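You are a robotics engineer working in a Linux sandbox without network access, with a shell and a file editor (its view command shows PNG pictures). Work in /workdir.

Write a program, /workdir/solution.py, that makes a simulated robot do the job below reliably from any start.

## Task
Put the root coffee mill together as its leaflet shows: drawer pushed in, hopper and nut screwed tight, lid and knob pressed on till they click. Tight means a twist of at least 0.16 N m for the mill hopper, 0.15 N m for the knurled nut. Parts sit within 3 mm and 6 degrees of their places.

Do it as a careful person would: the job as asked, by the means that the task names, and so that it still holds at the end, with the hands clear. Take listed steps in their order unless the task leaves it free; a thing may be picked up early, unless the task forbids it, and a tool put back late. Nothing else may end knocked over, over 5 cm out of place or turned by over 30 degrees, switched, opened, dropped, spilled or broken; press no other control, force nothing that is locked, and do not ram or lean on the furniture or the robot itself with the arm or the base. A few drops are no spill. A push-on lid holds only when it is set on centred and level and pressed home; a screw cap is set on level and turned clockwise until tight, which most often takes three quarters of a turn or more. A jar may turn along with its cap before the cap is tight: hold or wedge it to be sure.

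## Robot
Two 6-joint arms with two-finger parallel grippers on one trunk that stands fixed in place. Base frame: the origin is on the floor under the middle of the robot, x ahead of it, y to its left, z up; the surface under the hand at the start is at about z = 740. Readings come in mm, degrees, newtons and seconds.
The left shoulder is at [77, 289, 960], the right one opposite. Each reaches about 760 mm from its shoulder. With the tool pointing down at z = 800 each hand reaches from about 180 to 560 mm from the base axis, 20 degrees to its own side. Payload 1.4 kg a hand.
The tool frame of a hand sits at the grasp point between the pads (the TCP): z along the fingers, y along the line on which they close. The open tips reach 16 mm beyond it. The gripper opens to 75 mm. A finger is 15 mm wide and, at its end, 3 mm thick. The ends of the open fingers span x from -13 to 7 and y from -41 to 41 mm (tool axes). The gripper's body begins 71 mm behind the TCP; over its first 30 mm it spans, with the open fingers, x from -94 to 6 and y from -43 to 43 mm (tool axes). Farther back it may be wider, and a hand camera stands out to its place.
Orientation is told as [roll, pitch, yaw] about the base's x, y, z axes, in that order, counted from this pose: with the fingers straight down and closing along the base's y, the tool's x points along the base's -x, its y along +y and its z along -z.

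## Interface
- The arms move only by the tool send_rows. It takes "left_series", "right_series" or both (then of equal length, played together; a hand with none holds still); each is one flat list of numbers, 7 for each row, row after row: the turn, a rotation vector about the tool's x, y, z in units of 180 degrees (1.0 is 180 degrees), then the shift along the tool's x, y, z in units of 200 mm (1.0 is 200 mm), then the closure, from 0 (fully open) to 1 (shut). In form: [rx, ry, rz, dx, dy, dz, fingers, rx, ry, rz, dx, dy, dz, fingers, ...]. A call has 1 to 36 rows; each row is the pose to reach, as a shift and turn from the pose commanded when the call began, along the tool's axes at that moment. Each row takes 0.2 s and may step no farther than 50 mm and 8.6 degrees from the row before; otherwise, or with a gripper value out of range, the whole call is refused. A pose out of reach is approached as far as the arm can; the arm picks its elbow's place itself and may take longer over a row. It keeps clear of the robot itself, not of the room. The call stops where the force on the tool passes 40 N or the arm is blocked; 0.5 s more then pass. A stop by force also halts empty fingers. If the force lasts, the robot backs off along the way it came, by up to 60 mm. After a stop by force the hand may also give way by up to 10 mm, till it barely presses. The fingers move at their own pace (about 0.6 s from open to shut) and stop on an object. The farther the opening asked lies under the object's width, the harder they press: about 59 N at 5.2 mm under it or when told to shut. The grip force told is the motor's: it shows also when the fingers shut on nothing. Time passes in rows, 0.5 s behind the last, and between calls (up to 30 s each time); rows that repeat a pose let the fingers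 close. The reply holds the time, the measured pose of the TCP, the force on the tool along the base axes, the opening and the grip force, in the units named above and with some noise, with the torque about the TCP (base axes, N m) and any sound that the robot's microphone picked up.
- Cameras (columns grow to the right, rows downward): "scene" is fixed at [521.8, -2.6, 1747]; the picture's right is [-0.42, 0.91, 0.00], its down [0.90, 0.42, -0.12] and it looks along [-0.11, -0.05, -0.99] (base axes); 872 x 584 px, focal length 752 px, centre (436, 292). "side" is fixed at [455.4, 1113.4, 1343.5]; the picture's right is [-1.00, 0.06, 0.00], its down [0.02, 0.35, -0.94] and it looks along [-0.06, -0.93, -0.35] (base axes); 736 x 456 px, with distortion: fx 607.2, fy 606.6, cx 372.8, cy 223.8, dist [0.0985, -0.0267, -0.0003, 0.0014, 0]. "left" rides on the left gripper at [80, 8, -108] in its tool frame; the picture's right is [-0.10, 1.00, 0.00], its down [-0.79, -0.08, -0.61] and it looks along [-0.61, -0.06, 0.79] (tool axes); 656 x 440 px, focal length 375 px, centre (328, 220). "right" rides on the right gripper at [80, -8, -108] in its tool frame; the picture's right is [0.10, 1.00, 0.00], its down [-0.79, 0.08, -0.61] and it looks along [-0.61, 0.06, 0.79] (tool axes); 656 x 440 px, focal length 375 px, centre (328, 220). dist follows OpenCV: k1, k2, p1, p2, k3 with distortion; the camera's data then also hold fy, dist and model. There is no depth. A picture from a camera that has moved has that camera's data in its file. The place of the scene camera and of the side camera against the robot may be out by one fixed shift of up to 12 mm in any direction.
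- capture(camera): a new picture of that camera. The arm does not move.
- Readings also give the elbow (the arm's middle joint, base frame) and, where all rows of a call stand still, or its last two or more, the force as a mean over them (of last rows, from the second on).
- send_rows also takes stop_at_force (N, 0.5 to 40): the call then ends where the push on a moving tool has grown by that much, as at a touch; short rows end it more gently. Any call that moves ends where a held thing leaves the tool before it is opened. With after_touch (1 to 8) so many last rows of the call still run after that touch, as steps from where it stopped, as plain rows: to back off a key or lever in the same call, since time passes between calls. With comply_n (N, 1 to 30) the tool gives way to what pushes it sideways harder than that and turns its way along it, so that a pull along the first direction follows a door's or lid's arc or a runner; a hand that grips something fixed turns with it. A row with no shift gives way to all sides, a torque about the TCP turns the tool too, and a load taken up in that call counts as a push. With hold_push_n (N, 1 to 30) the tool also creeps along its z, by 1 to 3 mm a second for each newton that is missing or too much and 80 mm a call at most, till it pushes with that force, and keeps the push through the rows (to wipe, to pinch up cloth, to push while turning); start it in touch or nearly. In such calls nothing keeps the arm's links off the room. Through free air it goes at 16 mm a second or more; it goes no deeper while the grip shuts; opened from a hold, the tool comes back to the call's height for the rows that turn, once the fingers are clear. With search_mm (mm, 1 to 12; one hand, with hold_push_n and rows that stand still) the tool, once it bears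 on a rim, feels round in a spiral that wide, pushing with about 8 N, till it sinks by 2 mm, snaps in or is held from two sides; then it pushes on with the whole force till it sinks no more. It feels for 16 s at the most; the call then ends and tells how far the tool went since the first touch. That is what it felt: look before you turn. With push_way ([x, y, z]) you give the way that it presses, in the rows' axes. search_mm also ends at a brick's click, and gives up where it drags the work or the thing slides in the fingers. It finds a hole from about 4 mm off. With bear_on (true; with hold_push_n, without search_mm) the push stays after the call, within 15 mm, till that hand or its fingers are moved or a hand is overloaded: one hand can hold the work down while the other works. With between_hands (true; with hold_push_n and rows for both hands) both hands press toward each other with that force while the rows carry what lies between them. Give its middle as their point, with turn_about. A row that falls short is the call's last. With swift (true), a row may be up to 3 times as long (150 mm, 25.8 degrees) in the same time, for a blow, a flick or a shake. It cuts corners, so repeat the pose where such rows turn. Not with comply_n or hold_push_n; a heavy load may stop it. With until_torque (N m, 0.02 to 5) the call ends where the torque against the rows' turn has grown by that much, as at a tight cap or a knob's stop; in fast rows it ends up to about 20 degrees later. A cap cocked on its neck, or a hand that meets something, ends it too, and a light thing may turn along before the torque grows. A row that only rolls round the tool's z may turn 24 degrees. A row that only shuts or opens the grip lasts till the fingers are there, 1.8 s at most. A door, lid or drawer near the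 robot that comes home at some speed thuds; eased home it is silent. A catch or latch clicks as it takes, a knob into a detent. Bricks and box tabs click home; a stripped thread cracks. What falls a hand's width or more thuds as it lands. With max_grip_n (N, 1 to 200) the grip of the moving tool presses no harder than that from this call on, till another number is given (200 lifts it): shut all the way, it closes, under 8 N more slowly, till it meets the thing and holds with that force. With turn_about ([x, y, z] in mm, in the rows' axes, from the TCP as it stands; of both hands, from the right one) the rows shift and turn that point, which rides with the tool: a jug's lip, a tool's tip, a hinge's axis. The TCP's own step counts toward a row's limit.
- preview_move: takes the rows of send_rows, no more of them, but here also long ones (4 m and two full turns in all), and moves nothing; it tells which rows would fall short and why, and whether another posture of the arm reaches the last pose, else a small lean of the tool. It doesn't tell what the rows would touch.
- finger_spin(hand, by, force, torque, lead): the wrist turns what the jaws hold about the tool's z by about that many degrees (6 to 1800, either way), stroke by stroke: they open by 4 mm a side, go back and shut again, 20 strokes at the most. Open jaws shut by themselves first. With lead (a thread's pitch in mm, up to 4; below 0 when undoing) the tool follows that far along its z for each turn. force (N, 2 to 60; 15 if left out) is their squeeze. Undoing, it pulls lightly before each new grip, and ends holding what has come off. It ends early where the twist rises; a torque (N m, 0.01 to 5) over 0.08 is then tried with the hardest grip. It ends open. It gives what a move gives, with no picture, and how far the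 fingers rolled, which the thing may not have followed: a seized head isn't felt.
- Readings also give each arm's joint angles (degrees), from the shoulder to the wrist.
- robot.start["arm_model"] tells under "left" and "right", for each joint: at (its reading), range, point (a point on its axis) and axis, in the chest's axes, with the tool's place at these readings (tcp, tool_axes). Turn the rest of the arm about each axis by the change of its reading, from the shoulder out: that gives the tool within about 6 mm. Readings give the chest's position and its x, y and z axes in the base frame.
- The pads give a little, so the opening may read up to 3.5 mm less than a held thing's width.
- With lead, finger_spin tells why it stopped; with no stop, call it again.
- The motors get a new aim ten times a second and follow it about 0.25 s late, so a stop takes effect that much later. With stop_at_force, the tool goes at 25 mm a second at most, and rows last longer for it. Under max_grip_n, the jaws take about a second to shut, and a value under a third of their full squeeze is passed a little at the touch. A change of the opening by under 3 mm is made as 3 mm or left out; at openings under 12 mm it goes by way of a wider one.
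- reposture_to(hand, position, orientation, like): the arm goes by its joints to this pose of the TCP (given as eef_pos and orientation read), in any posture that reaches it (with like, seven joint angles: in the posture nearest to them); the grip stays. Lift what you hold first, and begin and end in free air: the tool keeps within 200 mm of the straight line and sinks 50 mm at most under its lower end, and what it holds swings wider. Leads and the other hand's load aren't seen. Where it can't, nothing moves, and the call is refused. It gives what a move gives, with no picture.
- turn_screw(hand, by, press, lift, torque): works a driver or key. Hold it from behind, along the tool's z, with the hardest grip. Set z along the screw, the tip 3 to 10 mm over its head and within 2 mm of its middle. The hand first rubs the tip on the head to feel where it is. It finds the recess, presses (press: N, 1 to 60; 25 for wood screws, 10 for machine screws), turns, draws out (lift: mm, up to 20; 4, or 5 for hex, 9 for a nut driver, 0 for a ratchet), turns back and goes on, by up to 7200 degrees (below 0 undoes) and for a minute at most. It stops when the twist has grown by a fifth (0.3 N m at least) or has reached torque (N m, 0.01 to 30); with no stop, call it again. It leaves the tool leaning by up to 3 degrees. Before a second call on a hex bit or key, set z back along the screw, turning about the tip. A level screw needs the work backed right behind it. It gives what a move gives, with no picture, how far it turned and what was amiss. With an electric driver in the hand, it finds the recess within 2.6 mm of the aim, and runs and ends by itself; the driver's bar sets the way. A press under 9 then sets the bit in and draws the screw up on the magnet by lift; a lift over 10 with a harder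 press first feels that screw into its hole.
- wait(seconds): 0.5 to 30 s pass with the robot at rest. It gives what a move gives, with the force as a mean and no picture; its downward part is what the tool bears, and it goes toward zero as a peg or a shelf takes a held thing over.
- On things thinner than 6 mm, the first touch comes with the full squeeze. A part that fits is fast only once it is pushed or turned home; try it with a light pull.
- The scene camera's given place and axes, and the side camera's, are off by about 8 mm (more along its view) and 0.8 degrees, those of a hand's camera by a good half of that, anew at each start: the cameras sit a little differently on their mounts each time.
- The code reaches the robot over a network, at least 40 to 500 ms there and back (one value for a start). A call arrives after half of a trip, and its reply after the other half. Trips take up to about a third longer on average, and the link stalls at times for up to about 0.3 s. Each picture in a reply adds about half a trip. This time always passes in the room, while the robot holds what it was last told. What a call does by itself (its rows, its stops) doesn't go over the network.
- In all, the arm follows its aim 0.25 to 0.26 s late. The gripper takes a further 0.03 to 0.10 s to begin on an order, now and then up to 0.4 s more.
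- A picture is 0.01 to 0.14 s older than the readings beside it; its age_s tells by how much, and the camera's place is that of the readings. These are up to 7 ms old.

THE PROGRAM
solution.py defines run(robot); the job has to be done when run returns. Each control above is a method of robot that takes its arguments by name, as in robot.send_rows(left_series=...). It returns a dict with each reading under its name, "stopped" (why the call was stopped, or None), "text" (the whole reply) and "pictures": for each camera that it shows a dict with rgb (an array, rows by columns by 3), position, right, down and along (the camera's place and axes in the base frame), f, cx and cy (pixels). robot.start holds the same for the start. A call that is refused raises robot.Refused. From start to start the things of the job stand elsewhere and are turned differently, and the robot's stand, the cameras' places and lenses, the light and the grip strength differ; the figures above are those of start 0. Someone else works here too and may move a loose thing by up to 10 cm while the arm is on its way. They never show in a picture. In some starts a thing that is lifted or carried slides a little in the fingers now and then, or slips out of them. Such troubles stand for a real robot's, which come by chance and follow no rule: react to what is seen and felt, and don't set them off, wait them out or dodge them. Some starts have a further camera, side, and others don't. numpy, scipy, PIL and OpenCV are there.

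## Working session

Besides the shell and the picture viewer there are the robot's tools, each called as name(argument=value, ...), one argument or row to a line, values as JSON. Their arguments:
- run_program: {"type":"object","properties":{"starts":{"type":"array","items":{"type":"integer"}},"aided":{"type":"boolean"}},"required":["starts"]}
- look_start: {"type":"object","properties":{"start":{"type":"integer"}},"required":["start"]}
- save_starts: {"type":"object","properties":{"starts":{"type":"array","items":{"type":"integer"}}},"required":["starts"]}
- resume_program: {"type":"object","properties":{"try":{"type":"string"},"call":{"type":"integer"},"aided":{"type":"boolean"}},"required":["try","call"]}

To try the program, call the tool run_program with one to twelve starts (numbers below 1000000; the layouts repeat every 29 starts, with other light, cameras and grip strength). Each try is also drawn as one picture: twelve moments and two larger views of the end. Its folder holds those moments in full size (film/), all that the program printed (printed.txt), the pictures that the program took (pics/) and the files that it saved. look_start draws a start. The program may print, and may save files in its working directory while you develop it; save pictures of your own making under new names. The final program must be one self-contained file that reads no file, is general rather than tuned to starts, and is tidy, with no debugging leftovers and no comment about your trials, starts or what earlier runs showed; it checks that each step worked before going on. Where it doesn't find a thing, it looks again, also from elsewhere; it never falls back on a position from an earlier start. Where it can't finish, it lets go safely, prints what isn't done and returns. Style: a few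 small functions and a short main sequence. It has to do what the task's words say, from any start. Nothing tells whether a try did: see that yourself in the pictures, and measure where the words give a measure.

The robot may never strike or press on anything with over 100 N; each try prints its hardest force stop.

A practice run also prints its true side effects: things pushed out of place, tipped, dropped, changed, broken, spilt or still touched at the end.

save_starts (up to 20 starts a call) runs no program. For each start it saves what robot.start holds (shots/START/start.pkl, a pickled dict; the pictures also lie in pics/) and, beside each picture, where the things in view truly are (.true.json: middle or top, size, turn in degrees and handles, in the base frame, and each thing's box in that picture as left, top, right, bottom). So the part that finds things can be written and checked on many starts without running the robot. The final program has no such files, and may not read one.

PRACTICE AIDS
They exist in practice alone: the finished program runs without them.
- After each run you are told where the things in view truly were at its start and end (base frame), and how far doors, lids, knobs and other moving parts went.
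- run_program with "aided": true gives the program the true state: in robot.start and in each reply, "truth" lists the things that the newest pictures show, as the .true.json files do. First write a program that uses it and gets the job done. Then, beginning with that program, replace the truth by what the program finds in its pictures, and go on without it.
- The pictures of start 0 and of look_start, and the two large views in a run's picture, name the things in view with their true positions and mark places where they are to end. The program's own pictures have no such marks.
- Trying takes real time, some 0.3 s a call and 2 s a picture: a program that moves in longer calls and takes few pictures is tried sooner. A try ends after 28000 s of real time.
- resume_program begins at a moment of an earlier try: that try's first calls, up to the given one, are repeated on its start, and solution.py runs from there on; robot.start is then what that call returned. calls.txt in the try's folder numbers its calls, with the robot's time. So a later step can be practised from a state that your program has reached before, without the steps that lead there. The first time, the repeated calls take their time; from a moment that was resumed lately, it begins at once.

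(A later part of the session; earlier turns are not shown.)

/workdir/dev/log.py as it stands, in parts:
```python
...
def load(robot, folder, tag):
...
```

run_program(
  starts=[29,3,4,1],
)

```text
start 29: the program ran to its end; ended at 302 s after 80 calls; force stops 0; side effects: none; picture: runs/025_start29/film.png
truly, at the start (base frame, mm): mill drawer middle [452.0, 117.0, 758.0], turned -143.0 degrees; burr spindle middle [376.0, -180.0, 794.0], turned -166.0 degrees; ring burr middle [597.0, -118.0, 748.0], turned 80.0 degrees; spacer ring middle [425.0, 39.0, 744.0], turned -42.0 degrees; mill crank middle [332.0, 39.0, 753.0], turned 14.0 degrees; mill hopper middle [651.0, -40.0, 765.0], turned -172.0 degrees; hopper lid middle [403.0, -62.0, 749.0], turned -170.0 degrees; knurled nut middle [280.0, -126.0, 748.0], turned 88.0 degrees; crank knob middle [581.0, 102.0, 754.0], turned -159.0 degrees; spindle block middle [376.0, -180.0, 748.0], turned -166.0 degrees; roof peg middle [181.0, -380.0, 760.0], turned -135.0 degrees; leaf drying tray middle [65.0, -305.0, 751.0], turned -135.0 degrees; peg block middle [164.0, -397.0, 751.0], turned -135.0 degrees; roof peg middle [147.0, -414.0, 760.0], turned -135.0 degrees; coffee mill leaflet middle [665.0, -279.0, 873.0], turned -131.0 degrees; root coffee carton middle [627.0, 278.0, 750.0], turned -38.0 degrees
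truly, at the end (base frame, mm): mill drawer middle [416.0, 59.0, 765.0], turned -148.0 degrees; burr spindle middle [376.0, -180.0, 794.0], turned -166.0 degrees; ring burr middle [597.0, -118.0, 748.0], turned 80.0 degrees; spacer ring middle [425.0, 39.0, 744.0], turned -41.0 degrees; mill crank middle [332.0, 39.0, 753.0], turned 14.0 degrees; mill hopper middle [651.0, -40.0, 765.0], turned -172.0 degrees; hopper lid middle [385.0, -269.0, 749.0], turned 115.0 degrees; knurled nut middle [280.0, -126.0, 748.0], turned 88.0 degrees; crank knob middle [581.0, 102.0, 754.0], turned -159.0 degrees; roof peg middle [147.0, -414.0, 760.0], turned -135.0 degrees; root drying tray middle [83.0, -507.0, 751.0], turned -135.0 degrees; vent cowl middle [206.0, -475.0, 755.0], turned -135.0 degrees; roof peg middle [181.0, -380.0, 760.0], turned -135.0 degrees; peg block middle [164.0, -397.0, 751.0], turned -135.0 degrees; leaf drying tray middle [65.0, -305.0, 751.0], turned -135.0 degrees; drying safe leaflet middle [156.0, -863.0, 873.0], turned -135.0 degrees
drawer: the left arm was stopped: stopped in row 7 (left hand): the held thing left the tool; the commanded pose is now the measured one
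drawer: the drawer is not where it was
drawer: the drawer is not where it was
drawer: the drawer is not where it was
drawer: the drawer is not where it was
Not done: the drawer could not be fitted

start 3: the program ran to its end; ended at 317 s after 83 calls; force stops 0; side effects: none; picture: runs/025_start3/film.png
truly, at the start (base frame, mm): mill drawer middle [576.0, 80.0, 758.0], turned -179.0 degrees; burr spindle middle [497.0, -313.0, 794.0], turned -143.0 degrees; ring burr middle [437.0, -264.0, 748.0], turned 63.0 degrees; spacer ring middle [313.0, -37.0, 744.0], turned 108.0 degrees; mill crank middle [290.0, -202.0, 753.0], turned -73.0 degrees; mill hopper middle [666.0, -25.0, 765.0], turned 133.0 degrees; hopper lid middle [323.0, -309.0, 749.0], turned -169.0 degrees; knurled nut middle [407.0, -61.0, 748.0], turned 39.0 degrees; crank knob middle [482.0, 12.0, 754.0], turned -104.0 degrees; roof peg middle [216.0, -416.0, 760.0], turned -135.0 degrees; peg block middle [199.0, -433.0, 751.0], turned -135.0 degrees; roof peg middle [182.0, -450.0, 760.0], turned -135.0 degrees; spindle block middle [497.0, -313.0, 748.0], turned -143.0 degrees; leaf drying tray middle [100.0, -341.0, 751.0], turned -135.0 degrees; vent cowl middle [242.0, -511.0, 755.0], turned -135.0 degrees; root drying tray middle [118.0, -542.0, 751.0], turned -135.0 degrees
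truly, at the end (base frame, mm): mill drawer middle [369.0, -137.0, 758.0], turned 150.0 degrees; burr spindle middle [497.0, -313.0, 794.0], turned -143.0 degrees; ring burr middle [437.0, -264.0, 748.0], turned 63.0 degrees; spacer ring middle [313.0, -37.0, 744.0], turned 108.0 degrees; mill crank middle [290.0, -202.0, 753.0], turned -73.0 degrees; mill hopper middle [666.0, -25.0, 765.0], turned 133.0 degrees; hopper lid middle [323.0, -309.0, 749.0], turned -169.0 degrees; knurled nut middle [404.0, -53.0, 748.0], turned 39.0 degrees; crank knob middle [482.0, 12.0, 754.0], turned -104.0 degrees; roof peg middle [182.0, -450.0, 760.0], turned -135.0 degrees; root drying tray middle [118.0, -542.0, 751.0], turned -135.0 degrees; roof peg middle [216.0, -416.0, 760.0], turned -135.0 degrees; vent cowl middle [242.0, -511.0, 755.0], turned -135.0 degrees; peg block middle [199.0, -433.0, 751.0], turned -135.0 degrees; leaf drying tray middle [100.0, -341.0, 751.0], turned -135.0 degrees
truly, parts that move: yellow mailer right inner wall turns from 90 (shut) to 0 (open) degrees: 0 at the start, 0 to 0 on the way, 0 at the end; yellow mailer right wall top turns from 90 (shut) to 0 (open) degrees: 0 at the start, 0 to 0 on the way, 0 at the end
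drawer: the right arm was stopped: stopped in row 7 (right hand): the held thing left the tool; the commanded pose is now the measured one
drawer: the nut is not where it was
drawer: the nut is not where it was
drawer: the nut is not where it was
drawer: the nut is not where it was
Not done: the drawer could not be fitted

start 4: the program ran to its end; ended at 741 s after 263 calls; force stops 0; side effects: none; picture: runs/025_start4/film.png
truly, at the start (base frame, mm): mill drawer middle [367.0, 100.0, 758.0], turned -112.0 degrees; burr spindle middle [627.0, -8.0, 794.0], turned -101.0 degrees; ring burr middle [543.0, -199.0, 748.0], turned -101.0 degrees; spacer ring middle [298.0, -69.0, 744.0], turned -39.0 degrees; mill crank middle [378.0, -26.0, 753.0], turned 68.0 degrees; mill hopper middle [631.0, 213.0, 765.0], turned 12.0 degrees; hopper lid middle [467.0, -107.0, 749.0], turned 59.0 degrees; knurled nut middle [505.0, 319.0, 748.0], turned 173.0 degrees; crank knob middle [494.0, 232.0, 754.0], turned 141.0 degrees; leaf drying tray middle [362.0, -320.0, 751.0], turned -90.0 degrees; roof peg middle [497.0, -291.0, 760.0], turned -90.0 degrees; peg block middle [497.0, -315.0, 751.0], turned -90.0 degrees; roof peg middle [497.0, -339.0, 760.0], turned -90.0 degrees; spindle block middle [627.0, -8.0, 748.0], turned -101.0 degrees; root coffee carton middle [347.0, 490.0, 750.0], turned 7.0 degrees
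truly, at the end (base frame, mm): mill drawer middle [508.0, 121.0, 770.0], turned -90.0 degrees; burr spindle middle [527.0, 120.0, 856.0], turned -89.0 degrees; ring burr middle [527.0, 120.0, 828.0], turned -70.0 degrees; spacer ring middle [298.0, -69.0, 744.0], turned -39.0 degrees; mill crank middle [378.0, -26.0, 753.0], turned 68.0 degrees; mill hopper middle [527.0, 120.0, 845.0], turned -173.0 degrees; hopper lid middle [527.0, 120.0, 874.0], turned 89.0 degrees; knurled nut middle [505.0, 319.0, 748.0], turned 173.0 degrees; crank knob middle [494.0, 232.0, 754.0], turned 141.0 degrees; root coffee carton middle [347.0, 490.0, 750.0], turned 7.0 degrees; wrapped soap middle [492.0, 495.0, 749.0], turned -5.0 degrees; yellow mailer right inner wall middle [405.0, 594.0, 741.0], turned to 0.0 degrees (shut 90.0, open 0.0); flower drying tray middle [362.0, -470.0, 751.0], turned -90.0 degrees; yellow mailer right wall top middle [405.0, 627.0, 741.0], turned to 0.0 degrees (shut 90.0, open 0.0); yellow mailer right front ear middle [322.0, 671.0, 741.0], turned to -0.0 degrees (shut 90.0, open 0.0); leaf drying tray middle [362.0, -320.0, 751.0], turned -90.0 degrees
truly, parts that move: yellow mailer right front ear turns from 90 (shut) to 0 (open) degrees: -0 at the start, -0 to -0 on the way, -0 at the end; yellow mailer right inner wall turns from 90 (shut) to 0 (open) degrees: 0 at the start, 0 to 0 on the way, 0 at the end; yellow mailer right wall top turns from 90 (shut) to 0 (open) degrees: 0 at the start, 0 to 0 on the way, 0 at the end; yellow mailer right outer wall turns from 90 (shut) to 0 (open) degrees: -0 at the start, -0 to -0 on the way, -0 at the end
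spacer: the spacer is not where it was
spacer: a pose is out of reach of the left arm
spacer: a pose is out of reach of the left arm
spacer: a pose is out of reach of the left arm
spacer: a pose is out of reach of the left arm
Not done: the spacer could not be fitted

start 1: the program ran to its end; ended at 283 s after 88 calls; force stops 1, the hardest at 40 N; side effects: none; picture: runs/025_start1/film.png
truly, at the start (base frame, mm): mill drawer middle [339.0, 186.0, 758.0], turned -129.0 degrees; burr spindle middle [550.0, -151.0, 794.0], turned -86.0 degrees; ring burr middle [532.0, 205.0, 748.0], turned -170.0 degrees; spacer ring middle [426.0, -133.0, 744.0], turned 165.0 degrees; mill crank middle [390.0, -3.0, 753.0], turned 105.0 degrees; mill hopper middle [639.0, -28.0, 765.0], turned 43.0 degrees; hopper lid middle [307.0, -96.0, 749.0], turned 22.0 degrees; knurled nut middle [455.0, 136.0, 748.0], turned 28.0 degrees; crank knob middle [598.0, 131.0, 754.0], turned -83.0 degrees; leaf drying tray middle [362.0, -420.0, 751.0], turned -90.0 degrees; flower drying tray middle [362.0, -570.0, 751.0], turned -90.0 degrees; roof peg middle [497.0, -439.0, 760.0], turned -90.0 degrees; roof peg middle [497.0, -391.0, 760.0], turned -90.0 degrees; peg block middle [497.0, -415.0, 751.0], turned -90.0 degrees; root coffee carton middle [347.0, 390.0, 750.0], turned 7.0 degrees; root drying tray middle [517.0, -550.0, 751.0], turned -90.0 degrees
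truly, at the end (base frame, mm): mill drawer middle [508.0, 21.0, 770.0], turned -90.0 degrees; burr spindle middle [550.0, -151.0, 794.0], turned -86.0 degrees; ring burr middle [532.0, 205.0, 748.0], turned -170.0 degrees; spacer ring middle [426.0, -133.0, 744.0], turned 165.0 degrees; mill crank middle [488.0, -228.0, 753.0], turned -30.0 degrees; mill hopper middle [639.0, -28.0, 765.0], turned 43.0 degrees; hopper lid middle [307.0, -96.0, 749.0], turned 22.0 degrees; knurled nut middle [455.0, 136.0, 748.0], turned 28.0 degrees; crank knob middle [598.0, 131.0, 754.0], turned -83.0 degrees; yellow mailer right front ear middle [321.0, 571.0, 741.0], turned to -0.0 degrees (shut 90.0, open 0.0); flower drying tray middle [362.0, -570.0, 751.0], turned -90.0 degrees; leaf drying tray middle [362.0, -420.0, 751.0], turned -90.0 degrees; root coffee carton middle [347.0, 390.0, 750.0], turned 7.0 degrees; yellow mailer front wall middle [320.0, 690.0, 741.0], turned to 0.0 degrees (shut 90.0, open 0.0); yellow mailer right wall top middle [405.0, 527.0, 741.0], turned to 0.0 degrees (shut 90.0, open 0.0); yellow mailer right inner wall middle [405.0, 494.0, 741.0], turned to 0.0 degrees (shut 90.0, open 0.0)
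truly, parts that move: yellow mailer right front ear turns from 90 (shut) to 0 (open) degrees: -0 at the start, -0 to -0 on the way, -0 at the end; yellow mailer front wall turns from 90 (shut) to 0 (open) degrees: 0 at the start, 0 to 0 on the way, 0 at the end; yellow mailer right wall top turns from 90 (shut) to 0 (open) degrees: 0 at the start, 0 to 0 on the way, 0 at the end; yellow mailer right inner wall turns from 90 (shut) to 0 (open) degrees: 0 at the start, 0 to 0 on the way, 0 at the end; yellow mailer right outer wall turns from 90 (shut) to 0 (open) degrees: -0 at the start, -0 to -0 on the way, -0 at the end
spindle: the spindle is not where it was
spindle: the spindle is not where it was
spindle: the right arm was stopped: stopped in row 17 (right hand): the force on the tool passed its limit at 40 N (the readings are from after the stop); the commanded pose is now the measured one
spindle: a pose is out of reach of the right arm
spindle: a pose is out of reach of the right arm
Not done: the spindle could not be fitted
```

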